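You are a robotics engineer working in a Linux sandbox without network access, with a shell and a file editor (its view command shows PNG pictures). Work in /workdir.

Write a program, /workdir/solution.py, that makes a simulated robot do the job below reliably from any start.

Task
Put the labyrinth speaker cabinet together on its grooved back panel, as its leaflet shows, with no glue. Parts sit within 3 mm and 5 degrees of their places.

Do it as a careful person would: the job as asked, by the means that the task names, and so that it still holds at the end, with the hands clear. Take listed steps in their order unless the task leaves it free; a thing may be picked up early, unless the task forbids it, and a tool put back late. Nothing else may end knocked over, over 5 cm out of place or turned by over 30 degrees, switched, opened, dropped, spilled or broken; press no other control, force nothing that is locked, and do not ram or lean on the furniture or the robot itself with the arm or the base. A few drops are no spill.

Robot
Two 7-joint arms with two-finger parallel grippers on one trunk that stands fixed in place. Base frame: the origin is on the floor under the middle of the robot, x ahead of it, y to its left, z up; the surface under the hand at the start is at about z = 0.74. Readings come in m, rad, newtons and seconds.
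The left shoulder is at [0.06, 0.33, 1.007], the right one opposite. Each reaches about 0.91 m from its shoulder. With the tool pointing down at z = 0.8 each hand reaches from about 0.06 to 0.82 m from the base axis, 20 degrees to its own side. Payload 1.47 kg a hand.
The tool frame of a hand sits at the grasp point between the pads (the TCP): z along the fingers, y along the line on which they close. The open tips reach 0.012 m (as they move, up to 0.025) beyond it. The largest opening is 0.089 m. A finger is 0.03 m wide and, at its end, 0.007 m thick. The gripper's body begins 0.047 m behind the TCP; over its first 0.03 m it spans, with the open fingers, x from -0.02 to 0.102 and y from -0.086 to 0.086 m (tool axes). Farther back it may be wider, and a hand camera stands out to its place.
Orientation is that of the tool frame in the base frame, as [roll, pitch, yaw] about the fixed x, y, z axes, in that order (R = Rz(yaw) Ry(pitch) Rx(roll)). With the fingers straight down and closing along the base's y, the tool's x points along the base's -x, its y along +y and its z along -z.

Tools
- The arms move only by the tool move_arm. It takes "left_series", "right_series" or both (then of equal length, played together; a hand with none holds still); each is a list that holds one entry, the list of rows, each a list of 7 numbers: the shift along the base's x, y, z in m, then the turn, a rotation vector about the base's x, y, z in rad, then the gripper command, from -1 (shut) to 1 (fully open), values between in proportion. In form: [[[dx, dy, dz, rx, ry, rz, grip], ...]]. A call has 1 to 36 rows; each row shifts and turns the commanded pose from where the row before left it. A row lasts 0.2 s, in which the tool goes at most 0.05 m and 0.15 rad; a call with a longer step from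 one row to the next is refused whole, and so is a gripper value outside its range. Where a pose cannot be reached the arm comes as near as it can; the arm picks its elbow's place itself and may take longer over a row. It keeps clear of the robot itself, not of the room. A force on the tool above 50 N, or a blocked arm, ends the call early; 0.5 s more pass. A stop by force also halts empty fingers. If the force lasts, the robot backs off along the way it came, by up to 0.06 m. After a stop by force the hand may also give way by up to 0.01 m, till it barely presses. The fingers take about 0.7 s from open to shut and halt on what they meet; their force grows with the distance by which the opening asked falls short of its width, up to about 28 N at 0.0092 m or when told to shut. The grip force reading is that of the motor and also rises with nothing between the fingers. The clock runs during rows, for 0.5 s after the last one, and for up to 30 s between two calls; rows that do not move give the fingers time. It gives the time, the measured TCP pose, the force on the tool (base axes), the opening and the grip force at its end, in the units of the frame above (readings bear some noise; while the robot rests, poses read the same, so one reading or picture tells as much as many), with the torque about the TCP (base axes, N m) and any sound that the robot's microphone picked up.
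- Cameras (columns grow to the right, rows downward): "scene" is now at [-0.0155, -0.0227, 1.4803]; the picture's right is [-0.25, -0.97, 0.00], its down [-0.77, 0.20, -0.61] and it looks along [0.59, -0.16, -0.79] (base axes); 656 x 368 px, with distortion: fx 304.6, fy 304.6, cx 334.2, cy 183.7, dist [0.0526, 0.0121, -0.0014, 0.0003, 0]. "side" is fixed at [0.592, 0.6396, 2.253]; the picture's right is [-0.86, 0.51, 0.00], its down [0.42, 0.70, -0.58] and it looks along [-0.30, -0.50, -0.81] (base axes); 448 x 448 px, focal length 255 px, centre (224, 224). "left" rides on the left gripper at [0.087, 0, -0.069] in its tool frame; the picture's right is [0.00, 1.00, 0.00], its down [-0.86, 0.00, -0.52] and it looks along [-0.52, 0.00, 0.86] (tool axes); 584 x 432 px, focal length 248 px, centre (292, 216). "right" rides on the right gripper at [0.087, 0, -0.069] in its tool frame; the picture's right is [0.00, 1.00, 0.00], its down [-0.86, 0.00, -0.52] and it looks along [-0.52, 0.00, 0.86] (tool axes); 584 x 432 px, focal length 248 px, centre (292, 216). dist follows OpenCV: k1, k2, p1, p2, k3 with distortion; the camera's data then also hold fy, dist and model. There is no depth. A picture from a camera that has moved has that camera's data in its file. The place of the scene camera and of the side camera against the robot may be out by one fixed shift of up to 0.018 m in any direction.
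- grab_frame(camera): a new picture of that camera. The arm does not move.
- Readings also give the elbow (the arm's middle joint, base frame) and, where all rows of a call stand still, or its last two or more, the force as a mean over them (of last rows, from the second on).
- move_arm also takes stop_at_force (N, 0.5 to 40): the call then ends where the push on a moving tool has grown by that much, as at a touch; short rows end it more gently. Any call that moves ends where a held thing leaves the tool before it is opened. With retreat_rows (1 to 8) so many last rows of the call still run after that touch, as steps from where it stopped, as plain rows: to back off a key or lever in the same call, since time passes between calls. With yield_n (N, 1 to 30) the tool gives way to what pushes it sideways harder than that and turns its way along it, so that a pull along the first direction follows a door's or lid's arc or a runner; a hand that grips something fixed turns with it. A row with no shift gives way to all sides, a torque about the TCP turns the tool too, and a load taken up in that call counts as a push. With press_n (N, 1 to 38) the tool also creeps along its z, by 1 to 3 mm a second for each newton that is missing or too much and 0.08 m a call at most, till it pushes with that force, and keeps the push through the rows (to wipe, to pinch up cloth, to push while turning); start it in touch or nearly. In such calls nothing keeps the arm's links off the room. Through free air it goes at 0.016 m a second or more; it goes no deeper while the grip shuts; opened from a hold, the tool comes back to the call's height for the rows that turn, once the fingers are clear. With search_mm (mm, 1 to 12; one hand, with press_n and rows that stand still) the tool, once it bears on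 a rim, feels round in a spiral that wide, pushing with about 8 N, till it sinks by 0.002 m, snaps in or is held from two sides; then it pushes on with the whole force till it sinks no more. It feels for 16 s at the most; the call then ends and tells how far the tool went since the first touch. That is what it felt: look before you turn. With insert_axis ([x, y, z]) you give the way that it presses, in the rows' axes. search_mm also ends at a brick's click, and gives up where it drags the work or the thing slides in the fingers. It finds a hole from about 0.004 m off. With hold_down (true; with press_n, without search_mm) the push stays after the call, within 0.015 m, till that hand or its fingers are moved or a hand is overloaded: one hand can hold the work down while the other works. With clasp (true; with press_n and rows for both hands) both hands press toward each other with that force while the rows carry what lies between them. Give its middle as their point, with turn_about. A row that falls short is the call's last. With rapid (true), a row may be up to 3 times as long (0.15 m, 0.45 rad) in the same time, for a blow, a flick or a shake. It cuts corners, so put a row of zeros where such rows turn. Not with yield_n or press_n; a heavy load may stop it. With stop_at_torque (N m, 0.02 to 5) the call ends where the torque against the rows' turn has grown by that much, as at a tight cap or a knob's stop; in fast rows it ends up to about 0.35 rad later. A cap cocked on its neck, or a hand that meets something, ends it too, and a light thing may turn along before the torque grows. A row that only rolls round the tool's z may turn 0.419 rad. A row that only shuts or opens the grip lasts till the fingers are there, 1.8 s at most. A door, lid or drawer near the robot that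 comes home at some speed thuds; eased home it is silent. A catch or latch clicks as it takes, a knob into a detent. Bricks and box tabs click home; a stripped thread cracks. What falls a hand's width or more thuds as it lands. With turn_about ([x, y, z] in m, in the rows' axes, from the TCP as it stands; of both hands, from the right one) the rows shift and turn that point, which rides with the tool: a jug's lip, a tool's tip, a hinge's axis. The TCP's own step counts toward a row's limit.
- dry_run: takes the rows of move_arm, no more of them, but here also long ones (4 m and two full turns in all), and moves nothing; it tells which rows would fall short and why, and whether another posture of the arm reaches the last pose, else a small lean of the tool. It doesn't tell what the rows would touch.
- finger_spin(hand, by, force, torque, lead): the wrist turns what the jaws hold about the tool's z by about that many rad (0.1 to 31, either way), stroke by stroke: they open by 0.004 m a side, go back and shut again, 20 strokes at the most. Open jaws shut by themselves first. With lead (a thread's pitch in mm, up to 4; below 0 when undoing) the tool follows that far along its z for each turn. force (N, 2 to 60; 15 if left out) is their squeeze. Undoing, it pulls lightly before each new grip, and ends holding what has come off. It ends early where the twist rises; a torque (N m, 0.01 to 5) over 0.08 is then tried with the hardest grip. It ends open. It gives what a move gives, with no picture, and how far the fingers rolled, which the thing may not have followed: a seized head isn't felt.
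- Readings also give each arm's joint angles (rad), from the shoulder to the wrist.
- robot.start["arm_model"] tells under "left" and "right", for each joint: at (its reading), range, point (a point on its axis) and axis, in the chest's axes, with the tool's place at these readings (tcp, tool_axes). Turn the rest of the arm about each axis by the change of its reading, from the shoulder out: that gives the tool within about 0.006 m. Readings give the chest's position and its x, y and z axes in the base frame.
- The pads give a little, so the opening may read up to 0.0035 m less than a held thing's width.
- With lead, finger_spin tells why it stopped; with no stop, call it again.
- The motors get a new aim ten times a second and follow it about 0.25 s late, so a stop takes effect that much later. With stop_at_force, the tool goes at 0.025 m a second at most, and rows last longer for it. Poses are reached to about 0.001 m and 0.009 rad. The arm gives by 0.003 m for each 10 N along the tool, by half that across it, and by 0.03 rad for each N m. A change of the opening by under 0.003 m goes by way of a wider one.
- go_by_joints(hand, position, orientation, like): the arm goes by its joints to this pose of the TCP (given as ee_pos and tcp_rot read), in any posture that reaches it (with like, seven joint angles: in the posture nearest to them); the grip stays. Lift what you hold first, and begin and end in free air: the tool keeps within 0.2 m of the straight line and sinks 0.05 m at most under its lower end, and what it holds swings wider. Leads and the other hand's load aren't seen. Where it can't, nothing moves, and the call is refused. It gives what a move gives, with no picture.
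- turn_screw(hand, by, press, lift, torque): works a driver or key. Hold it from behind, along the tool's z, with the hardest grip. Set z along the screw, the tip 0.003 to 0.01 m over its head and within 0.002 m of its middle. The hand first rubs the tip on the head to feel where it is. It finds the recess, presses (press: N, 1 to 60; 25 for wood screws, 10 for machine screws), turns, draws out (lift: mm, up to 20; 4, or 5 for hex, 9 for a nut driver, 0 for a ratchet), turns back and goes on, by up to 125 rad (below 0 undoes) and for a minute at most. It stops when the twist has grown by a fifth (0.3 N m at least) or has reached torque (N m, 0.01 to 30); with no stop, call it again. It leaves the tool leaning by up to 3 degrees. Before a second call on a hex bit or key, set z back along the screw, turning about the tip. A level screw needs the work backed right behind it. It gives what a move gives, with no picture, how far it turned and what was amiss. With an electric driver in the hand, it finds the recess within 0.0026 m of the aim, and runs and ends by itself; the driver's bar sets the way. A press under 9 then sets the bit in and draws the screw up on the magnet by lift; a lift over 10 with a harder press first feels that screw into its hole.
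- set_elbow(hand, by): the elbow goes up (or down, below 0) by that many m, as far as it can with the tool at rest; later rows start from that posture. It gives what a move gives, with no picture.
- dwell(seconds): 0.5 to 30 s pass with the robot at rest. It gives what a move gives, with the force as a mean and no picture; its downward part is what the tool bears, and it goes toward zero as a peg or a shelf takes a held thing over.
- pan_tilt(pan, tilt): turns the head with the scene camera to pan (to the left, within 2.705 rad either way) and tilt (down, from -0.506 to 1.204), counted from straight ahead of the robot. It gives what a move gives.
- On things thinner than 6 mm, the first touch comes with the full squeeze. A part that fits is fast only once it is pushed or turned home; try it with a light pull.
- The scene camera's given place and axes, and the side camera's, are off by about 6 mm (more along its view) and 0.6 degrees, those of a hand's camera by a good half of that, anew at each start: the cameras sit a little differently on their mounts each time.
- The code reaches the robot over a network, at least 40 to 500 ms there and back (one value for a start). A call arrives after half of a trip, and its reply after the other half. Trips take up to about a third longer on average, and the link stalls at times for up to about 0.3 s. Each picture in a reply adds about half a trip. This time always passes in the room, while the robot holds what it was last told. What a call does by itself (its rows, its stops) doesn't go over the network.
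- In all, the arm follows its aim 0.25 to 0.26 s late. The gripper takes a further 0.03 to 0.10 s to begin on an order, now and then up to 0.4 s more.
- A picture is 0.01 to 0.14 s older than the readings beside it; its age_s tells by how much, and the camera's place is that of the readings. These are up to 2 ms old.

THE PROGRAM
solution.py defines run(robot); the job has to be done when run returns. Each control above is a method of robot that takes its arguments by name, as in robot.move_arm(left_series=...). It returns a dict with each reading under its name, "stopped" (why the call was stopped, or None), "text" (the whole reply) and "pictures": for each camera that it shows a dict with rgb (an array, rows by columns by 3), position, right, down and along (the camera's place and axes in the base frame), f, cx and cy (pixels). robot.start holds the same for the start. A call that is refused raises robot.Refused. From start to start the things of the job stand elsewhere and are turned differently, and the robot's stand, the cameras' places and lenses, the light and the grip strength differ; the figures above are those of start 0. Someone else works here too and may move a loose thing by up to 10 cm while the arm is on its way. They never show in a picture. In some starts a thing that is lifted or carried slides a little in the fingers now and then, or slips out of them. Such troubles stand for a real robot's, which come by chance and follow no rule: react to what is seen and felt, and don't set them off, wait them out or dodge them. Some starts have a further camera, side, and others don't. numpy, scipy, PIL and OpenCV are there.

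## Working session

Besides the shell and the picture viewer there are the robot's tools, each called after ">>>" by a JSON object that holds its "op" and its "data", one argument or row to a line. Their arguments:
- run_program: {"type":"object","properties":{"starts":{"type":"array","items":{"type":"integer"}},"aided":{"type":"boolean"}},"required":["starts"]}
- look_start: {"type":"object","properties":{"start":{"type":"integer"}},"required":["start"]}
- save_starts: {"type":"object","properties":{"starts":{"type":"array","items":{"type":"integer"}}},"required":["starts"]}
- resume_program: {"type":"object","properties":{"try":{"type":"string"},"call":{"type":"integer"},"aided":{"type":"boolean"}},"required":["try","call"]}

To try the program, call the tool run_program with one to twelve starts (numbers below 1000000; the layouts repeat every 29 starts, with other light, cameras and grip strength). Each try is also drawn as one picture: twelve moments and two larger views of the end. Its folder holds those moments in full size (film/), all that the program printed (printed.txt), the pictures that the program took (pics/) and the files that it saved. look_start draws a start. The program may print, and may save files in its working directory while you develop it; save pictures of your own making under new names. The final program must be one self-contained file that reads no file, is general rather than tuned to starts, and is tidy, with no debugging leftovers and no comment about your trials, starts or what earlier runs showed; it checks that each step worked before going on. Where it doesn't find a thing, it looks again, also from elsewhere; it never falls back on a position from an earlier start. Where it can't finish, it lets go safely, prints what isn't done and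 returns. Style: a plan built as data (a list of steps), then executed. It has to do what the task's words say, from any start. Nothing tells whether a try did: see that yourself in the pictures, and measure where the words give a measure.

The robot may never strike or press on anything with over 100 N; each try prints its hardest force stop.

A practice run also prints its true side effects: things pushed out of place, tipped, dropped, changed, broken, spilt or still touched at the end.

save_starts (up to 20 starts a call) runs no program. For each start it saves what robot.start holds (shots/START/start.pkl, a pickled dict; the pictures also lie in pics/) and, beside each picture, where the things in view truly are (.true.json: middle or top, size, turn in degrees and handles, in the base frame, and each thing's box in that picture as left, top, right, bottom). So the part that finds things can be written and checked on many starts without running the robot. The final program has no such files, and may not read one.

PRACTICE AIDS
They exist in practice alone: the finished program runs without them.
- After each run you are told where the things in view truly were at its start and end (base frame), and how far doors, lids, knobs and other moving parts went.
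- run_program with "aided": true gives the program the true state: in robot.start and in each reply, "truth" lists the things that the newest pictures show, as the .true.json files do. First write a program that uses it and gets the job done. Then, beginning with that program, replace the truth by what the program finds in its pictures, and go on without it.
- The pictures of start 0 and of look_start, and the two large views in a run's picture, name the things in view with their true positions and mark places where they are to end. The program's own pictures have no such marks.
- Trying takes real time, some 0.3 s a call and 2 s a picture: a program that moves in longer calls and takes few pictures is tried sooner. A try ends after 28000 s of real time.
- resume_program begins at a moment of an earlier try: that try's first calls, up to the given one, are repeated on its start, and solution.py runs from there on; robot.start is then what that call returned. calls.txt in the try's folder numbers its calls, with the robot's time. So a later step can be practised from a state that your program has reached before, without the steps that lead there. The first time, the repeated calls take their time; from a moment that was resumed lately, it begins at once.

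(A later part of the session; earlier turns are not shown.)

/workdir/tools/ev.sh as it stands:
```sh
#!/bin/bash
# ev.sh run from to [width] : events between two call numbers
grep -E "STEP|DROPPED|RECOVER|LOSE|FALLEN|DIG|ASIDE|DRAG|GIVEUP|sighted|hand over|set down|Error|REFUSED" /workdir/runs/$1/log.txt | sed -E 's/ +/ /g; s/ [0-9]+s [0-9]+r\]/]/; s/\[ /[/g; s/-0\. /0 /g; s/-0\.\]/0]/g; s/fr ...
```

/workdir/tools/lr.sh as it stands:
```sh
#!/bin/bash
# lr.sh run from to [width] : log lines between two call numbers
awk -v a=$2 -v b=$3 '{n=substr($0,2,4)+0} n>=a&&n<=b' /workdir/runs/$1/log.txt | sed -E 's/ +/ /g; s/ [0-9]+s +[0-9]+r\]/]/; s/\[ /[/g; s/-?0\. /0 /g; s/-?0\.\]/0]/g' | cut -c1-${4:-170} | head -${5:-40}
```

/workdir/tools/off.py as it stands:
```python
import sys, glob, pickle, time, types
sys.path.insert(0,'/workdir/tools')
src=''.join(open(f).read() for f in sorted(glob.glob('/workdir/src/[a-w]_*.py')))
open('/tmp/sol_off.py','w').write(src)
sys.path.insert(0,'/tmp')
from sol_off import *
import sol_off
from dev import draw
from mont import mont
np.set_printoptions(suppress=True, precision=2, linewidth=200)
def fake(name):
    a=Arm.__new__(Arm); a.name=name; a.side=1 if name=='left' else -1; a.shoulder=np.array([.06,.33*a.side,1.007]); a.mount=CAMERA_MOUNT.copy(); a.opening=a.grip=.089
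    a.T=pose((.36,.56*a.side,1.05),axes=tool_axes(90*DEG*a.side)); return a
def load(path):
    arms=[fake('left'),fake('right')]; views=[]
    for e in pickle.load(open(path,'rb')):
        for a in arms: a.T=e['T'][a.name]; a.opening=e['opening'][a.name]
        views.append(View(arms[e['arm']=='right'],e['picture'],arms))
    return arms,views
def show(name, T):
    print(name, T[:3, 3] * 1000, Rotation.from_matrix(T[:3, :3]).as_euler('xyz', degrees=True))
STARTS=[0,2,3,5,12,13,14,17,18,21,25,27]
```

```bash
cd /workdir && tools/lr.sh 031_start51 729 812 230 45 | grep -v "fit divider\|go_by"; python3 tools/vw.py 031_start51 118 120 121 126 127 132
```

```text
[729] sighted [117, 118, 119] True [337.5 -166.6 758. ] [169.3 -90 0 ] [9.3] TRUE [339. -167. 758.] yaw -100.0 tilt 90
[729] FALLEN dowel v[114, 115, 116] from [309.9 -147.1 808. ] [0 0 16.5] -> [337.5 -166.6 758. ] [169.3 -90 0 ] 11s ('flat', 0.59) TRUE [339. -167. 758.] yaw -100.0 tilt 90
[729] audit [114, 115, 116] bac0.81/2914 baf1.00/159 rac0.94/225 div0.59/271 div0.92/220 div0.89/245 sho0.89/171 lon0.99/351 lon0.99/509 dow0.88/92 dow0.59/29 dow0.74/58 dam0.85/142 dam0.86/109 sho0.97/342 dow0.97/70 dow0.93/165
[729] STEP fourth dowel
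[729] RECOVER Blocked the dowel is hemmed in
[729] DRAG dowel left [346.4 -168.3 785. ] [180 0 -45.] [-16.3 -19. 0 ]
[736] move_arm left {'stop_at_force': 2} [347.3 -167.2 832. ] [179.9 0 -44.9] F [0.8 -0.1 0.4] op 0.4 ['stopped in row 10 (left hand): the force on the tool changed by as muc'] 
[737] move_arm left {'press_n': 5} [330.4 -186.5 824.3] [179.9 0 -44.9] F [-0.1 -0.1 -0.2] op 0.4 [] 
[737] LOSE dowel [337.5 -166.6 758. ] [169.3 -90 0 ]
[738] RECOVER NoneType None
[759] sighted [123, 124, 125] True [337.1 -172.4 758. ] [171.2 -90 0 ] [8.6] TRUE [339. -173. 758.] yaw -99.0 tilt 90
[759] FALLEN dowel v[120, 121, 122] from [320.6 -185.9 750.3] [169.3 -90 0 ] -> [337.1 -172.4 758. ] [171.2 -90 0 ] 10s ('flat', 0.3) TRUE [339. -173. 758.] yaw -99.0 tilt 90
[759] audit [120, 121, 122] bac0.56/3007 baf1.00/163 rac0.90/170 div0.41/288 div0.79/265 div0.92/225 sho0.91/173 lon0.81/405 lon0.35/465 dow0.97/68 dow0.43/58 dow0.76/54 dam0.50/128 dam0.61/121 sho0.72/295 dow0.69/74 dow0.80/174
[759] STEP first long wall
[759] ASIDE dowel
[759] RECOVER Blocked the dowel is hemmed in
[759] DRAG dowel left [337.1 -172.4 785. ] [-180 0 -165.] [-11.2 -4.3 0 ]
[765] move_arm left {'stop_at_force': 2} [337.3 -175.5 789.1] [180 -0.2 -164.7] F [0.4 -0.3 0.4] op 0.4 ['stopped in row 21 (left hand): the force on the tool changed by as muc'] 
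[766] move_arm left {'press_n': 5} [326.3 -182.8 784.3] [179.9 0.3 -164.8] F [0.4 -0.3 3. ] op 0.4 [] 
[766] LOSE dowel [337.1 -172.4 758. ] [171.2 -90 0 ]
[767] RECOVER NoneType None
[790] sighted [129, 130, 131] True [337.9 -174.4 758. ] [-8.6 -90 0 ] [9.1] TRUE [337. -175. 758.] yaw -99.0 tilt 90
[790] FALLEN dowel v[126, 127, 128] from [326.1 -179.7 753.2] [171.2 -90 0 ] -> [337.9 -174.4 758. ] [-8.6 -90 0 ] 12s ('flat', 0.63) TRUE [337. -175. 758.] yaw -99.0 tilt 90
[790] audit [126, 127, 128] bac0.57/3130 baf1.00/171 rac0.91/189 div0.42/288 div0.77/236 div0.92/235 sho0.82/187 lon0.95/413 lon0.35/396 dow0.99/79 dow0.45/58 dow0.84/58 dam0.51/129 dam0.60/123 sho0.84/328 dow0.36/154 dow0.90/174
[790] STEP third divider
[790] ASIDE dowel
[790] RECOVER Blocked the dowel is hemmed in
[790] DIG [('divider', [379.0, -219.0, 779.0])]
[790] ASIDE divider
[790] pick divider left at [379.4 -218.6 778.9] [0 -0.1 106.7] grasp [26. 0 29.2] [180 0 0] spare 0.062 wrist -0.13
[796] fit back panel v[132] r5 sup 0.59/973 moved [0.1 0.1 0 ] [0 0 0.1] -> [410.6 -188.7 747.5] [0 0 16.6]
[796] RECOVER Trouble the divider is not where it was
[807] LOSE divider [379.5 -218.5 778.9] [0 0.1 -73.3]
[807] LOSE long wall [391.1 -122.6 779. ] [0 0 16.6]
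[807] audit [133, 134, 135] bac0.59/3462 baf1.00/350 rac0.80/125 div0.74/284 div0.89/283 sho0.80/275 lon0.94/546 dow0.96/168 dow0.42/116 dow0.48/87 dam0.41/184 dam0.40/130 sho0.79/396 dow0.62/141 dow0.71/174
```

View /workdir/view/m0.png

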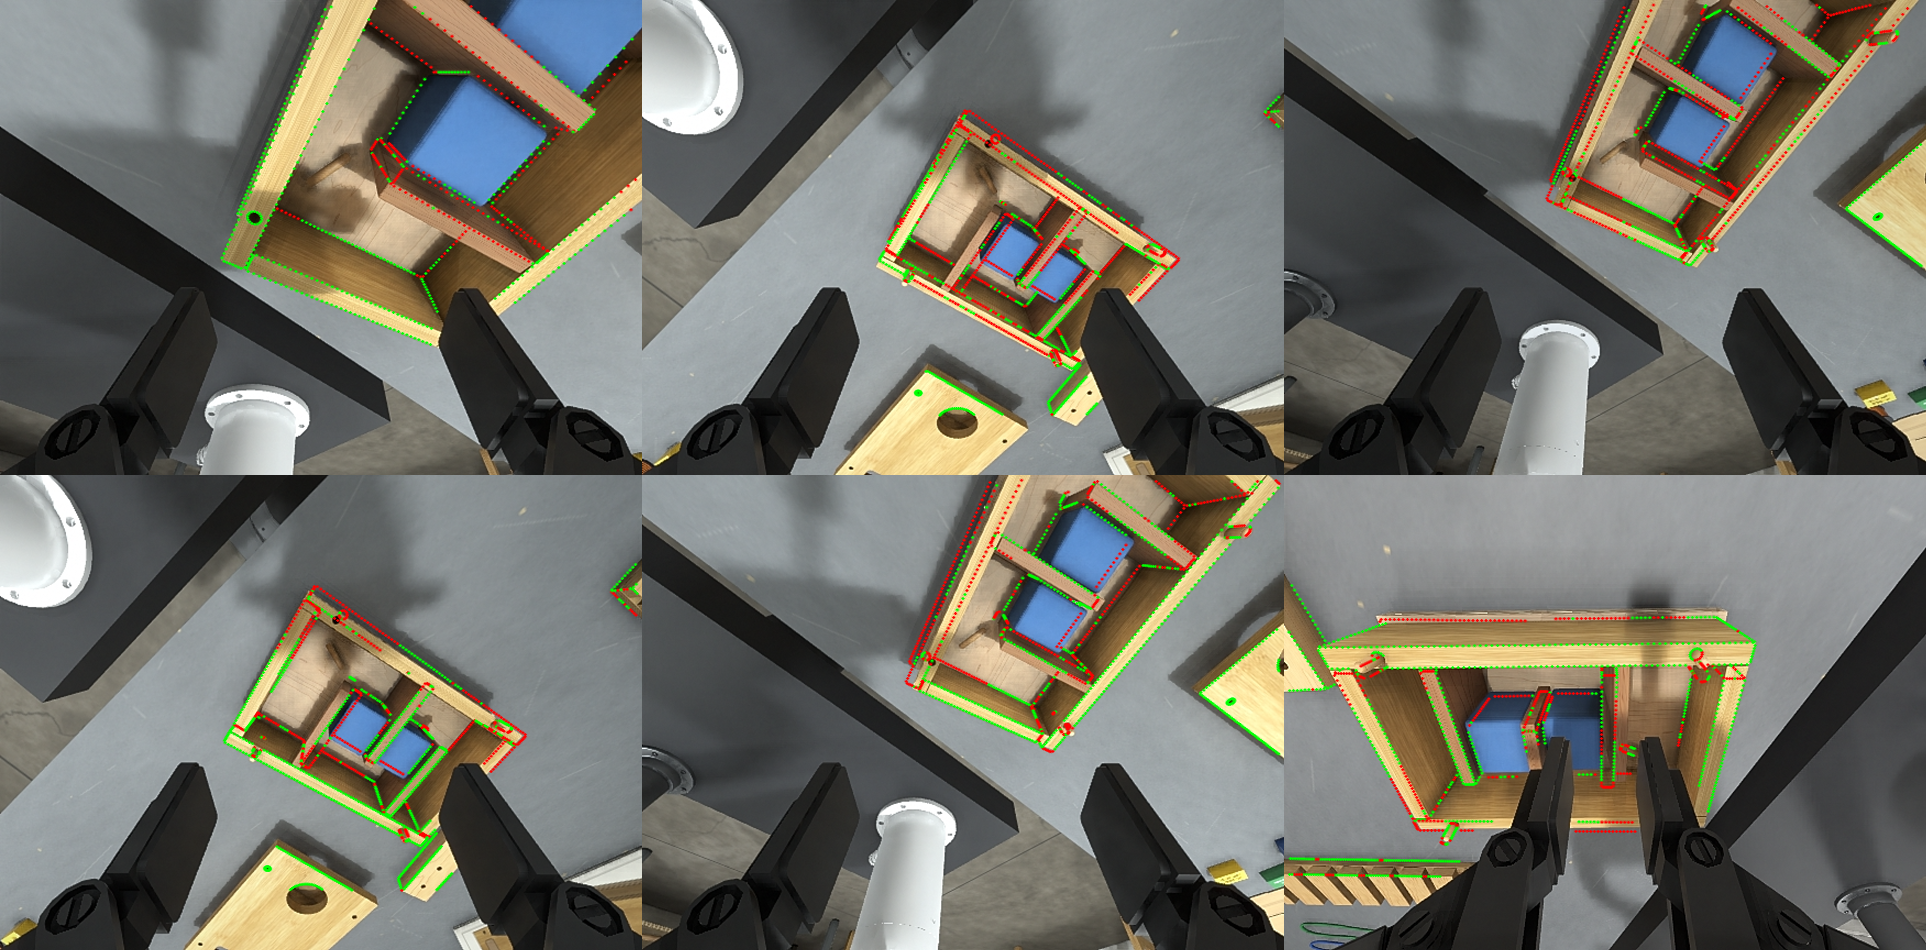

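```bash
cd /workdir && tools/ev.sh 031_start51 1122 9999 140 | grep -v "sighted.*False\|LOSE back\|back panel is not" | head -30; grep audit runs/031_start51/log.txt | tail -2 | cut -c1-300; echo =====; tools/ev.sh 031_start52 0 9999 140 | grep -v "sighted" | head -48
```

```text
[1168] STEP first divider
[1311] Astray the divider has moved in the fingers
[1329] FALLEN divider v[261, 262, 263] -> [595.1 -20.6 770. ] [0. 0. -59.9] 3s ('flat', 1.0) TRUE [595. -21. 770.] yaw 120.0 tilt 0
[1344] Astray the divider has moved in the fingers
[1362] FALLEN divider v[267, 268, 269] -> [600.8 -24. 770. ] [0. 0. -61.3] 3s ('flat', 0.95) TRUE [601. -24. 770.] yaw -61.0 tilt 0
[1417] STEP first long wall
[1420] Trouble the long wall is not where it was
[1429] LOSE long wall [434.7 -271.5 778.8] [0. -0.1 -163. ]
[1438] FALLEN long wall v[281, 282, 283] -> [435.2 -273.9 779.2] [-6.3 0 -164. ] 2s ('free', 0.92) TRUE [435. -272. 780.] yaw 16.0 tilt 11
[1508] STEP fourth dowel
[1511] sighted [294] True [359. 91.2 743. ] [-179.5 -90. 0. ] [10.5] TRUE [359. 91. 743.] yaw 90.0 tilt 90
[1519] Trouble the dowel does not come between the fingers
[1519] LOSE dowel [359. 91.2 743. ] [-179.5 -90. 0. ]
[1539] sighted [299, 300, 301] True [359.6 91.1 743. ] [179.8 -90. 0. ] [10.5] TRUE [359. 91. 743.] yaw 90.0 tilt 90
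[1539] FALLEN dowel v[296, 297, 298] -> [359.6 91.1 743. ] [179.8 -90. 0. ] 8s ('flat', 1.05) TRUE [359. 91. 743.] yaw 90.0 tilt 90
[1544] sighted [302] True [358.9 91.5 743. ] [-179.8 -90. 0. ] [10.5] TRUE [359. 91. 743.] yaw 90.0 tilt 90
[1551] Trouble the dowel does not come between the fingers
[1551] LOSE dowel [358.9 91.5 743. ] [-179.8 -90. 0. ]
[1574] sighted [307, 308, 309] True [359.4 91.2 743. ] [-0.1 -90. 0. ] [10.5] TRUE [359. 91. 743.] yaw 90.0 tilt 90
[1574] FALLEN dowel v[304, 305, 306] -> [359.4 91.2 743. ] [-0.1 -90. 0. ] 8s ('flat', 1.05) TRUE [359. 91. 743.] yaw 90.0 tilt 90
[1579] sighted [310] True [359.1 90.9 743. ] [0.1 -90. 0. ] [10.5] TRUE [359. 91. 743.] yaw 90.0 tilt 90
[1590] move hand over [450. 5.2 909.8] [45.1 0. -180. ] value 15.2
[1633] STEP baffle
[1657] DROPPED baffle [418. -199.5 880.7] [-0.2 9.9 16. ] in panel [3.8 -1.2 133.2]
[1644  2716s 2524r]   audit [316, 317, 318] baf1.00/608 rac0.76/228 dow0.99/343 lon0.99/499 div0.85/306 bac0.77/3541 div0.55/262 sho0.87/396 dow0.76/87 dow0.80/87 dam0.45/192 dam0.70/155 sho0.85/396 dow0.76/87 div0.98/287 lon0.98/503 dow0.79/87
[1669  2755s 2551r]   audit [321, 322, 323] baf0.99/1254 baf0.47/331 rac0.80/229 dow0.98/333 bac0.99/1368 dow1.00/27 dow1.00/27 dow0.97/31 div0.99/289 dow0.93/29
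=====
[176] STEP second damper
[187] move set down [390. 90. 763.] [0. 0. 0.] value 7.2
[200] Trouble the damper is not where it was
[209] LOSE damper [390.6 90.2 763. ] [0. 0. 180.]
[218] FALLEN damper v[43, 44, 45] -> [435.1 115.1 763.6] [-91.3 0.2 175.5] 2s ('free', 0.77) TRUE [435. 115. 763.] yaw 175.0 tilt 0
[230] Astray the damper has moved in the fingers
[252] FALLEN damper v[48, 49, 50] -> [361. -150.2 763. ] [0 0. 179.5] 1s ('flat', 0.86) TRUE [361. -150. 763.] yaw 0.0 tilt 0
[309] STEP second short wall
[363] Trouble the back panel is not clear for the short wall
[442] STEP first long wall
[510] Trouble the long wall does not sit in its place
[587] STEP first dowel
[603] DROPPED dowel [544.7 -201.1 846.3] [-7.4 -2.8 17.9] in panel [110.6 -60.8 98.8]
[603] Astray the dowel has left the fingers
[621] FALLEN dowel v[101, 102, 103] -> [547.2 -209.9 758. ] [25.9 -90. 0. ] 10s ('flat', 0.42) TRUE [561. -215. 750.] yaw -161.0 tilt 55
[642] Trouble the dowel does not come between the fingers
[642] LOSE dowel [560.4 -215.4 758. ] [90. -60. 1.9]
[672] FALLEN dowel v[111, 112, 113] -> [545.7 -210.6 758. ] [26. -90. 0.] 20s ('flat', 0.53) TRUE [558. -215. 750.] yaw -162.0 tilt 54
[678] Blocked the dowel is hemmed in
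[678] DRAG dowel right [557.6 -220.7 785. ] [180. 0. -60.] [22.4 11.1 0. ]
[682] LOSE dowel [558.2 -211.7 758. ] [-93.5 -90. 0. ]
[683] NoneType None
[702] FALLEN dowel v[122, 123, 124] -> [561.3 -222. 743. ] [96.2 -90. 0. ] 11s ('flat', 0.82) TRUE [561. -220. 743.] yaw -171.0 tilt 90
[702] Blocked the dowel is hemmed in
[702] DRAG dowel right [567.1 -220.8 773.3] [-162.8 -10.4 -46.6] [45.7 -20.2 0. ]
[706] LOSE dowel [561.3 -222. 743. ] [96.2 -90. 0. ]
[707] NoneType None
[727] FALLEN dowel v[128, 129, 130] -> [560.7 -223.2 743. ] [94.2 -90. 0. ] 10s ('flat', 0.87) TRUE [560. -221. 743.] yaw 11.0 tilt 90
[727] Blocked the dowel is hemmed in
[727] DIG [('baffle', [526.0, -380.0, 774.0])]
[727] ASIDE baffle
[743] ASIDE dowel
[776] move hand over [390. 85.2 909.4] [0. 45. -90.] value 15.3
[816] STEP second dowel
[827] DROPPED dowel [659.9 -314.5 858.5] [0. 0.4 111.8] in panel [270.2 -35.5 111. ]
[827] Astray the dowel has left the fingers
[845] FALLEN dowel v[145, 146, 147] -> [685. -305.4 743. ] [94.7 -90. 0. ] 12s ('flat', 0.77) TRUE [687. -307. 743.] yaw 9.0 tilt 90
[855] Trouble the dowel does not come between the fingers
[855] LOSE dowel [685.6 -306.7 743. ] [97.6 -90. 0. ]
[875] FALLEN dowel v[153, 154, 155] -> [684.5 -305.4 743. ] [96.7 -90. 0. ] 11s ('flat', 0.89) TRUE [687. -307. 743.] yaw 9.0 tilt 90
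[886] move set down [390. 90. 743.] [0 90. 0.] value 25.2
[910] move hand over [388. 86.3 908.8] [45. 0 -28.6] value 15.6
[947] STEP third dowel
[961] DROPPED dowel [657.9 -239.7 858.4] [-2.9 2.1 75.3] in panel [208.5 7.3 110.9]
[961] Astray the dowel has left the fingers
[980] FALLEN dowel v[168, 169, 170] -> [656.1 -237. 755. ] [0. 0. -16.3] 12s ('flat', 0.84) TRUE [657. -236. 755.] yaw -129.0 tilt 0
[1016] STEP fourth dowel
[1030] DROPPED dowel [647.3 -210.3 858.9] [1.7 1.4 170.4] in panel [178.4 15.6 111.4]
```

```bash
cd /workdir && tools/ev.sh 031_start50 0 1500 140 | grep -v "sighted.*False" | head -75
```

```text
[86] STEP second divider
[103] DROPPED divider [430.9 35.7 800.4] [-12. 0 16.7] in panel [15.6 20.9 52.9]
[110] Trouble the divider is not where it was
[119] LOSE divider [434.3 32.9 779. ] [0. 0 16.8]
[128] FALLEN divider v[29, 30, 31] -> [423.5 55.2 760.4] [-87.1 0.2 16.7] 6s ('free', 0.87) TRUE [423. 55. 759.] yaw -163.0 tilt 90
[136] move hand over [659.1 33.7 903. ] [-45. -0.2 179.8] value 14.9
[231] STEP second damper
[238] Trouble the damper does not come between the fingers
[256] Trouble the damper does not come between the fingers
[275] Trouble the damper does not come between the fingers
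[294] move set down [390. -210. 763.] [0. 0. 60.] value 9.3
[297] DROPPED damper [451.7 -219.7 853.9] [0.9 4.4 48.9] in panel [-237. 75.1 106.4]
[297] Astray the damper has left the fingers
[307] FALLEN damper v[62, 63, 64] -> [398.2 -167.1 763. ] [0. 0. 57.1] 2s ('flat', 0.85) TRUE [398. -167. 763.] yaw 57.0 tilt 180
[453] STEP first dowel
[467] DROPPED dowel [544.9 -29.9 844.8] [0. 15.8 106.7] in panel [-83.9 -68.2 97.3]
[474] Astray the dowel is not in its hole
[492] sighted [94, 95, 96] True [585.4 -98. 743. ] [158.6 -90. 0. ] [10.5] TRUE [586. -98. 743.] yaw -111.0 tilt 90
[492] FALLEN dowel v[91, 92, 93] -> [585.4 -98. 743. ] [158.6 -90. 0. ] 10s ('flat', 1.05) TRUE [586. -98. 743.] yaw -111.0 tilt 90
[497] sighted [97] True [585.9 -98. 743. ] [-21.2 -90. 0. ] [10.5] TRUE [586. -98. 743.] yaw -111.0 tilt 90
[508] move hand over [630. 25.2 909.3] [0. 45. -90.] value 15.4
[549] STEP second dowel
[560] DROPPED dowel [572.3 -38.4 858.1] [8.6 -0.6 20.1] in panel [-99.9 -92.2 110.6]
[560] Astray the dowel has left the fingers
[578] sighted [107, 108, 109] True [581.3 -56.5 755. ] [0. 0. 0.6] [8.] TRUE [583. -57. 755.] yaw 1.0 tilt 0
[578] FALLEN dowel v[104, 105, 106] -> [581.3 -56.5 755. ] [0. 0. 0.6] 10s ('flat', 0.78) TRUE [583. -57. 755.] yaw 1.0 tilt 0
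[581] sighted [110] True [580.6 -57.5 755. ] [0. 0. -6.] [10.2] TRUE [583. -57. 755.] yaw 1.0 tilt 0
[635] STEP third dowel
[649] DROPPED dowel [632.3 -240.7 857. ] [0 1.6 -67.1] in panel [-311.6 -89.7 109.5]
[649] Astray the dowel has left the fingers
[667] sighted [120, 121, 122] True [634.8 -243.5 743. ] [120.6 -90. 0. ] [10.5] TRUE [635. -244. 743.] yaw -149.0 tilt 90
[667] FALLEN dowel v[117, 118, 119] -> [634.8 -243.5 743. ] [120.6 -90. 0. ] 10s ('flat', 1.05) TRUE [635. -244. 743.] yaw -149.0 tilt 90
[670] sighted [123] True [634.6 -243.8 743. ] [-59.3 -90. 0. ] [10.5] TRUE [635. -244. 743.] yaw -149.0 tilt 90
[678] move hand over [630. 34.7 909.2] [45.1 0. 180. ] value 15.4
[717] STEP fourth dowel
[734] DROPPED dowel [412.6 -67.4 836.9] [0.2 15.7 107.3] in panel [-82.3 69.3 89.4]
[741] Astray the dowel is not in its hole
[777] FALLEN dowel v[131, 132, 133] -> None 30s None TRUE [411. -60. 812.] yaw 12.0 tilt 90
[795] FALLEN dowel v[143, 144, 145] -> None 10s None TRUE [411. -60. 812.] yaw 12.0 tilt 90
[837] sighted [158, 159, 160] True [498.7 154.4 758. ] [102.5 -90. 0. ] [4.5] TRUE [496. 133. 808.] yaw 123.0 tilt 0
[837] FALLEN dowel v[149, 150, 151, 152, 153, 154] -> [498.7 154.4 758. ] [102.5 -90. 0. ] 34s ('flat', 0.32) TRUE [496. 133. 808.] yaw 123.
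[837] Blocked the dowel is hemmed in
[837] DIG [('long wall', [521.0, 52.0, 779.0])]
[837] ASIDE long wall
[853] ASIDE dowel
[856] sighted [163] True [482.8 162. 758. ] [4.5 -90. 0. ] [8.2] TRUE [364. 93. 808.] yaw -59.0 tilt 180
[863] sighted [165] True [481.3 160.9 758. ] [-161.5 -90. 0. ] [5.8] TRUE [411. -60. 812.] yaw 12.0 tilt 90
[869] sighted [167] True [485.8 162. 758. ] [-160.1 -90. 0. ] [5.3] TRUE [411. -60. 812.] yaw 12.0 tilt 90
[879] Trouble the dowel does not come between the fingers
[879] LOSE dowel [485.8 162. 758. ] [-160.1 -90. 0. ]
[917] FALLEN dowel v[169, 170, 171] -> None 32s None TRUE [364. 93. 808.] yaw -59.0 tilt 180
[955] FALLEN dowel v[181, 182, 183] -> None 30s None 
[1006] FALLEN dowel v[193, 194, 195, 196, 197, 198] -> None 47s None 
[1057] FALLEN dowel v[208, 209, 210, 211, 212, 213] -> None 39s None 
[1105] FALLEN dowel v[223, 224, 225, 226, 227, 228] -> None 39s None TRUE [536. -150. 799.] yaw -75.0 tilt 180
[1136] sighted [244, 245, 246] True [550.8 -61.7 758. ] [-161.5 -90. 0. ] [4.8] TRUE [536. -150. 799.] yaw -75.0 tilt 180
[1136] FALLEN dowel v[238, 239, 240] -> [550.8 -61.7 758. ] [-161.5 -90. 0. ] 26s ('flat', 0.16) TRUE [536. -150. 799.] yaw -75.0 tilt 180
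[1136] STEP first long wall
[1136] ASIDE dowel
[1142] sighted [247] True [550. -62.9 758. ] [-162.8 -90. 0. ] [5.8] TRUE [536. -150. 799.] yaw -75.0 tilt 180
[1152] Trouble the dowel does not come between the fingers
[1152] LOSE dowel [550. -62.9 758. ] [-162.8 -90. 0. ]
[1193] FALLEN dowel v[249, 250, 251] -> None 27s None TRUE [536. -150. 799.] yaw -75.0 tilt 180
[1229] FALLEN dowel v[261, 262, 263] -> None 25s None TRUE [536. -150. 799.] yaw -75.0 tilt 180
[1283] sighted [285, 286, 287] True [552.6 -61.2 758. ] [17.3 -90. 0. ] [5.] TRUE [536. -150. 799.] yaw -75.0 tilt 180
[1283] FALLEN dowel v[273, 274, 275, 276, 277, 278] -> None 42s None TRUE [536. -150. 799.] yaw -75.0 tilt 180
[1335] FALLEN dowel v[288, 289, 290, 291, 292, 293] -> None 39s None TRUE [364. 93. 808.] yaw -59.0 tilt 180
[1374] sighted [312, 313, 314] True [554.2 -61.6 758. ] [14.7 -90. 0. ] [4.2] TRUE [536. -150. 799.] yaw -75.0 tilt 180
[1374] FALLEN dowel v[303, 304, 305, 306, 307, 308] -> [554.2 -61.6 758. ] [14.7 -90. 0. ] 26s ('flat', 0.24) TRUE [536. -150. 799.] yaw -75
[1374] ASIDE dowel
[1377] sighted [315] True [549.5 -62.6 758. ] [-163.6 -90. 0. ] [6.] TRUE [536. -150. 799.] yaw -75.0 tilt 180
[1387] Trouble the dowel does not come between the fingers
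[1387] LOSE dowel [549.5 -62.6 758. ] [-163.6 -90. 0. ]
[1425] FALLEN dowel v[317, 318, 319] -> None 25s None TRUE [536. -150. 799.] yaw -75.0 tilt 180
[1461] FALLEN dowel v[329, 330, 331] -> None 25s None TRUE [411. -60. 812.] yaw 12.0 tilt 90
```

```bash
cd /workdir && tools/lr.sh 031_start52 309 364 200 60 | grep -v "fit back\|fit rack"; echo; tools/lr.sh 031_start52 442 511 200 70 | grep -v "fit back\|fit rack"
```

```text
[309] fit short wall v[59, 60] r4 sup 0.93/238 moved [0.1 -0.3 -0.2] [-0.1 0 -0.1] 
[309] fit short wall v[59, 60] r4 sup 0.64/294 moved [0 0.7 -0.2] [0 0.2 -0.1] 
[309] fit short wall v[59, 60] r4 sup 0.58/226 moved [0.1 -0.9 -0.2] [0 0 0] 
[309] fit short wall v[59, 60] r4 sup 0.56/297 moved [-0.3 0.9 -0.5] [-0.1 0.3 -0.3] 
[309] fit short wall v[59, 60] r5 sup 0.95/238 moved [0 -0.1 0 ] [-0.1 0 -0.1] 
[309] SEATED [-0.1 0 0 ] [0 0.1 -0.1]
[309] STEP second short wall
[309] pick short wall right at [604.9 240 778. ] [0 0 -98.4] grasp [50.8 0 27.6] [180 -30 180] spare 0.066 wrist -0.67
[314] fit short wall v[61] r5 sup 1.00/96 moved [0 0 0] [0 0 0] 
[318] holds 12.1 F [-0.1 -0.2 -0.1] q [0.4 1. 0.4 1.3 0.1 0.6 -0.9]
[319] move enter 1 value 0.6
[322] hold short wall v[62] moved [0.2 0 -0.8] [0 -1.3 0 ] sup 1.00
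[326] hold short wall v[63] moved [0.2 0 0 ] [0 -0.8 0 ] sup 1.00
[328] move_arm right {'stop_at_force': 1.5} [0.1 -4.2 7.4] [12.3 -0.1 -0.2] F [-0.3 -0.1 0.2] op 12.1 ['stopped in row 2 (right hand): the force on the tool changed by as muc'] 
[329] move_arm right {'press_n': 4} [-0.2 -1.1 3.3] [-0.2 0.2 0.1] F [0.8 0.1 3.4] op 12.1 [] 
[332] hold short wall v[64] moved [0 0 0] [0 -0.1 0 ] sup 1.00
[338] move_arm right {'stop_at_force': 1.5} [0.1 -3.9 7.9] [11.9 0.4 0.2] F [-0.7 -0.5 0.6] op 12.1 ['stopped in row 2 (right hand): the force on the tool changed by as muc'] 
[339] move_arm right {'press_n': 4} [-0.9 -1. 2.9] [0.1 0.1 0.1] F [-0.2 0.2 3.4] op 12.1 [] 
[340] move_arm right {'press_n': 9} [-1.5 -0.7 2.9] [0.2 0.1 0.1] F [-1.2 0.5 8.1] op 12.1 [] 
[343] hold short wall v[65] moved [-0.1 0 0 ] [0 -0.9 0 ] sup 1.00
[349] move_arm right {'stop_at_force': 1.5} [-1.8 -4.5 8.2] [12.1 0.1 0.1] F [-0.7 -0.1 0.7] op 12.1 ['stopped in row 2 (right hand): the force on the tool changed by as muc'] 
[350] move_arm right {'press_n': 4} [-2. -1.3 3.5] [0.1 -0.1 0.1] F [0.1 0.5 3.6] op 12.1 [] 
[353] hold short wall v[66] moved [0 0 0] [0 -0.2 0 ] sup 1.00
[358] move_arm right {'stop_at_force': 1.5} [1.4 -4.2 8.5] [12.2 0.3 -0.2] F [-0.8 -0.4 -0.2] op 12.1 ['stopped in row 2 (right hand): the force on the tool changed by as muc'] 
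[359] move_arm right {'press_n': 4} [1.2 -1.3 3.7] [0.1 -0.1 0.1] F [-0.6 -0.5 3.3] op 12.1 [] 
[362] hold short wall v[67] moved [0 0 0] [0 -0.1 0 ] sup 1.00
[363] move_arm right {'stop_at_force': 6} [1.4 -3.6 8.4] [11.8 -0.1 0.3] F [0 0.3 0.8] op 12.1 ['stopped in row 2 (right hand): the force on the tool changed by as muc'] 
[363] RECOVER Trouble the back panel is not clear for the short wall

[442] fit short wall v[78, 79] r4 sup 0.95/226 moved [-0.1 -0.1 0.2] [0 0 -0.2] 
[442] fit short wall v[78, 79] r4 sup 0.66/229 moved [-0.2 -0.9 -0.3] [0.1 0 -0.2] 
[442] fit short wall v[78, 79] r4 sup 0.55/235 moved [-0.2 1.1 -0.2] [0 0 -0.2] 
[442] fit short wall v[78, 79] r4 sup 0.64/277 moved [-0.4 -0.5 -0.2] [0 0.3 -0.1] 
[442] fit short wall v[78, 79] r5 sup 0.94/226 moved [0 -0.1 0 ] [0.1 0 -0.1] 
[442] SEATED [0.1 0 0 ] [0 0.1 -0.1]
[442] STEP first long wall
[442] pick long wall left at [644.5 233.8 778. ] [0 0 -98.4] grasp [0 0 29.2] [180 0 180] spare 0.13 wrist 1.69
[444] go_by_joints right {} [500.9 -599.4 1030.4] [179.8 0.1 30.2] F [-0.5 -0.8 0.6] op 21.5 [] [-0.9 0.1 0.4 1.7 -0.1 1.3 -1. ]
[447] go_by_joints left {} [644.9 233.7 980.1] [-179.9 -0.2 81.7] F [0.6 0.1 0.6] op 29.5 [] [0 0.4 0.3 1.4 -0.1 1.3 1.7]
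[449] fit long wall v[80] r5 sup 1.00/191 moved [-0.1 0 0 ] [0 0 0] 
[453] holds 12.1 F [0.1 0.2 0.2] q [0 0.6 0.2 1.7 -0.2 0.9 1.7]
[454] move enter 0 value 0.0
[457] hold long wall v[81] moved [-0.2 0 0 ] [0 -0.2 0 ] sup 1.00
[461] hold long wall v[82] moved [0 0 0] [0 0.1 0 ] sup 1.00
[473] move_arm left {'press_n': 4} [0.3 0 2.3] [-0.1 0.5 0.1] F [-1. 2.5 3. ] op 12.1 [] 
[474] move_arm left {'press_n': 9} [0.1 0.1 2.2] [-0.2 0.4 0.1] F [-2.5 4.9 7.5] op 12.1 [] 
[477] hold long wall v[83] moved [0 0.1 0 ] [0 0.1 0 ] sup 1.00
[486] move_arm left {'press_n': 4} [-0.9 -0.3 2.7] [0.1 0.4 -0.1] F [-0.8 1.5 2.9] op 12.1 [] 
[487] move_arm left {'press_n': 9} [-1.4 -0.2 2.4] [-0.1 0.3 0 ] F [-0.9 2.8 7.5] op 12.1 [] 
[490] hold long wall v[84] moved [0.2 0 0 ] [0 1.4 0 ] sup 1.00
[501] move_arm left {'stop_at_force': 1.5} [-2.5 4.8 3.9] [-12.2 1.1 -0.1] F [0.5 0.1 -0.3] op 12.1 ['stopped in row 3 (left hand): the force on the tool changed by as much'] 
[502] move_arm left {'press_n': 4} [-1.3 -0.5 2.3] [0.1 -0.1 -0.1] F [-0.2 0.7 3. ] op 12.1 [] 
[503] move_arm left {'press_n': 9} [-1.7 -0.4 2.2] [0 -0.2 0 ] F [-1.4 2.6 7.8] op 12.1 [] 
[503] leave [-1.7 -0.4 2.2] [0 -0.2 0 ] q [0.3 0.8 0.7 1.5 -0.6 1. 0.2]
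[510] fit long wall v[85, 86] r4 sup 0.67/425 moved [2. 0 0.6] [0 0 0] 
[510] fit long wall v[85, 86] r4 sup 0.54/428 moved [1.5 -0.1 0 ] [0 -0.4 0 ] 
[510] fit long wall v[85, 86] r4 sup 0.97/438 moved [2.2 -0.1 0 ] [0.1 0 0 ] 
[510] fit long wall v[85, 86] r4 sup 0.65/441 moved [1.9 -0.3 -1.7] [0.1 -0.7 0.1] 
[510] fit long wall v[85, 86] r5 sup 0.97/438 moved [0 0 0] [0 0 0] 
[510] SEATED [-2.2 0.1 3. ] [-0.1 1.5 0 ]
[510] RECOVER Trouble the long wall does not sit in its place
```

```bash
cd /workdir && tools/lr.sh 031_start50 231 296 200 60 | grep -v "audit"; echo;  tools/lr.sh 031_start52 218 231 200; echo; tools/lr.sh 031_start51 1508 1552 200 | grep -v "audit\|sighted\|FALLEN"
```

```text
[231] fit back panel v[47, 48] r5 sup 0.93/1564 moved [0 0.1 0 ] [0 0 0] -> [455. 28.9 747.5] [0 0 106.8]
[231] fit damper v[47, 48] r5 sup 1.00/73 moved [-0.2 0.5 0 ] [0 0 -0.1] 
[231] SEATED [-0.2 0.5 0 ] [0 0 -0.1]
[231] STEP second damper
[231] pick damper right at [898.5 -255.3 763. ] [0 0 5.3] grasp [4.7 0 12.7] [180 -45. 180] spare 0.03 wrist 0.09
[234] fit damper v[49] r5 sup 0.84/74 moved [-0.1 -0.6 0 ] [0 0 0.1] -> [898.5 -255.9 763. ] [0 0 -174.6]
[236] move_arm right {'stop_at_force': 6} [884.2 -257.7 784.6] [-179.7 -44.9 5.2] F [-0.9 0 0.4] op 62.2 ['stopped in row 8 (right hand): the force on the tool changed by as muc'] 
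[238] RECOVER Trouble the damper does not come between the fingers
[249] STEP second damper
[249] pick damper right at [898.8 -255.7 763. ] [0 0 -174.6] grasp [5.7 0 11.3] [180 -60 180] spare 0.039 wrist 0.09
[252] fit damper v[53] r5 sup 0.82/74 moved [-0.2 -0.4 0 ] [0 0 0.9] -> [898.6 -256. 763. ] [0 0 -173.7]
[254] move_arm right {'stop_at_force': 6} [891.7 -256. 775.4] [179.4 -60.1 6.6] F [0.4 0 0 ] op 62.1 ['stopped in row 10 (right hand): the force on the tool changed by as mu'] 
[256] RECOVER Trouble the damper does not come between the fingers
[263] go_by_joints right {} [666.9 -270 980.8] [-180 0 20.4] F [-0.5 -0.2 -0.3] op 89.2 [] [0.1 0.5 0.1 1.4 0 1.3 -0.2]
[268] STEP second damper
[268] pick damper right at [898.4 -255.5 763. ] [0 0 -174.2] grasp [4.7 0 12.7] [180 -45. 180] spare 0.03 wrist 0.08
[271] fit damper v[57] r5 sup 0.95/74 moved [0 -0.7 0 ] [0 0 0] -> [898.4 -256.2 763. ] [0 0 -174.2]
[273] move_arm right {'stop_at_force': 6} [891.1 -256.7 778.5] [180 -44.8 6.2] F [-0.4 0.3 0.1] op 62.1 ['stopped in row 10 (right hand): the force on the tool changed by as mu'] 
[275] RECOVER Trouble the damper does not come between the fingers
[286] STEP second damper
[286] pick damper right at [898.8 -255.7 763. ] [0 0 -174.6] grasp [5.7 0 11.3] [180 -60 180] spare 0.039 wrist 0.09
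[289] fit damper v[61] r5 sup 0.88/74 moved [-0.2 -0.1 0 ] [0 0 0.2] -> [898.6 -255.8 763. ] [0 0 -174.5]
[293] holds 46.1 F [0.1 0 0.2] q [0.2 1.4 -0.4 1. -0.7 -0.3 1. ]
[293] (drop due after 4.6s of carrying)
[294] move set down [390 -210 763.] [0 0 60] value 9.3

[218] FALLEN damper v[43, 44, 45] from [390.6 90.2 763. ] [0 0 180] -> [435.1 115.1 763.6] [-91.3 0.2 175.5] 2s ('free', 0.77) TRUE [435. 115. 763.] yaw 175.0 tilt 0
[218] audit [43, 44, 45] bac0.98/2049 baf1.00/139 rac0.95/1291 div0.96/216 div0.96/196 div0.98/174 sho0.99/337 sho0.99/282 lon0.97/234 lon0.91/55 dam0.90/67 dam0.94/222
[218] STEP second damper
[218] pick damper left at [435.1 115.1 759.7] [-91.2 0.2 175.5] grasp [0 0 14.6] [180 0 180] spare 0.291 wrist 0.55
[221] fit damper v[46, 43, 44, 45] r5 sup 0.89/296 moved [-0.3 -0.2 2.3] [-0.2 -0.1 -0.6] -> [434.8 114.9 762. ] [-1. 0.3 175. ]
[226] holds 46.6 F [-0.2 -0.1 0 ] q [0.2 0.2 0.3 2.4 -0.2 0.5 0.6]
[227] move enter 0 value 0.2
[230] hold damper v[47] moved [0 0 0] [0 0 0] raised sup 0.38
[230] RECOVER Astray the damper has moved in the fingers

[1508] fit back panel v[292, 293] r5 sup 0.71/1417 moved [-0.2 0.8 0 ] [0 0 0] -> [413.9 -199.3 747.5] [0 0 15.8]
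[1508] fit long wall v[292, 293] r4 sup 0.99/313 moved [0 -0.1 0 ] [0 -0.1 0.1] 
[1508] fit long wall v[292, 293] r4 sup 0.73/308 moved [0.4 0.1 -0.9] [0 0.1 0.1] 
[1508] fit long wall v[292, 293] r4 sup 0.64/311 moved [1.6 0.2 -1.5] [0.1 -0.3 0 ] 
[1508] fit long wall v[292, 293] r4 sup 0.63/378 moved [0.7 0.3 0 ] [0.4 0 0.1] 
[1508] fit long wall v[292, 293] r5 sup 0.99/313 moved [0 -0.1 0 ] [0 -0.1 0.1] 
[1508] SEATED [0 -0.1 0 ] [0 -0.1 0.1]
[1508] STEP fourth dowel
[1508] pick dowel left at [360.6 91.2 743. ] [0 90 0] grasp [22.2 0 19. ] [0 -90 0] spare 0.326 wrist 0.74
[1517] move_arm left {'stop_at_force': 6} [377.3 90.9 765.5] [-179.6 0 0.6] F [0.9 0.6 0.3] op 17.6 ['stopped in row 2 (left hand): the force on the tool changed by as much'] 
[1519] RECOVER Trouble the dowel does not come between the fingers
[1519] LOSE dowel [359. 91.2 743. ] [-179.5 -90 0 ]
[1539] STEP fourth dowel
[1539] pick dowel right at [359.6 91.1 743. ] [179.8 -90 0 ] grasp [22.2 0 19. ] [0 -90 0] spare 0.197 wrist 1.03
[1549] move_arm right {'stop_at_force': 6} [377.6 91.8 765.2] [179.8 0 -0.1] F [-0.1 -0.6 0 ] op 17.7 ['stopped in row 10 (right hand): the force on the tool changed by as mu'] 
[1551] RECOVER Trouble the dowel does not come between the fingers
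[1551] LOSE dowel [358.9 91.5 743. ] [-179.8 -90 0 ]
```

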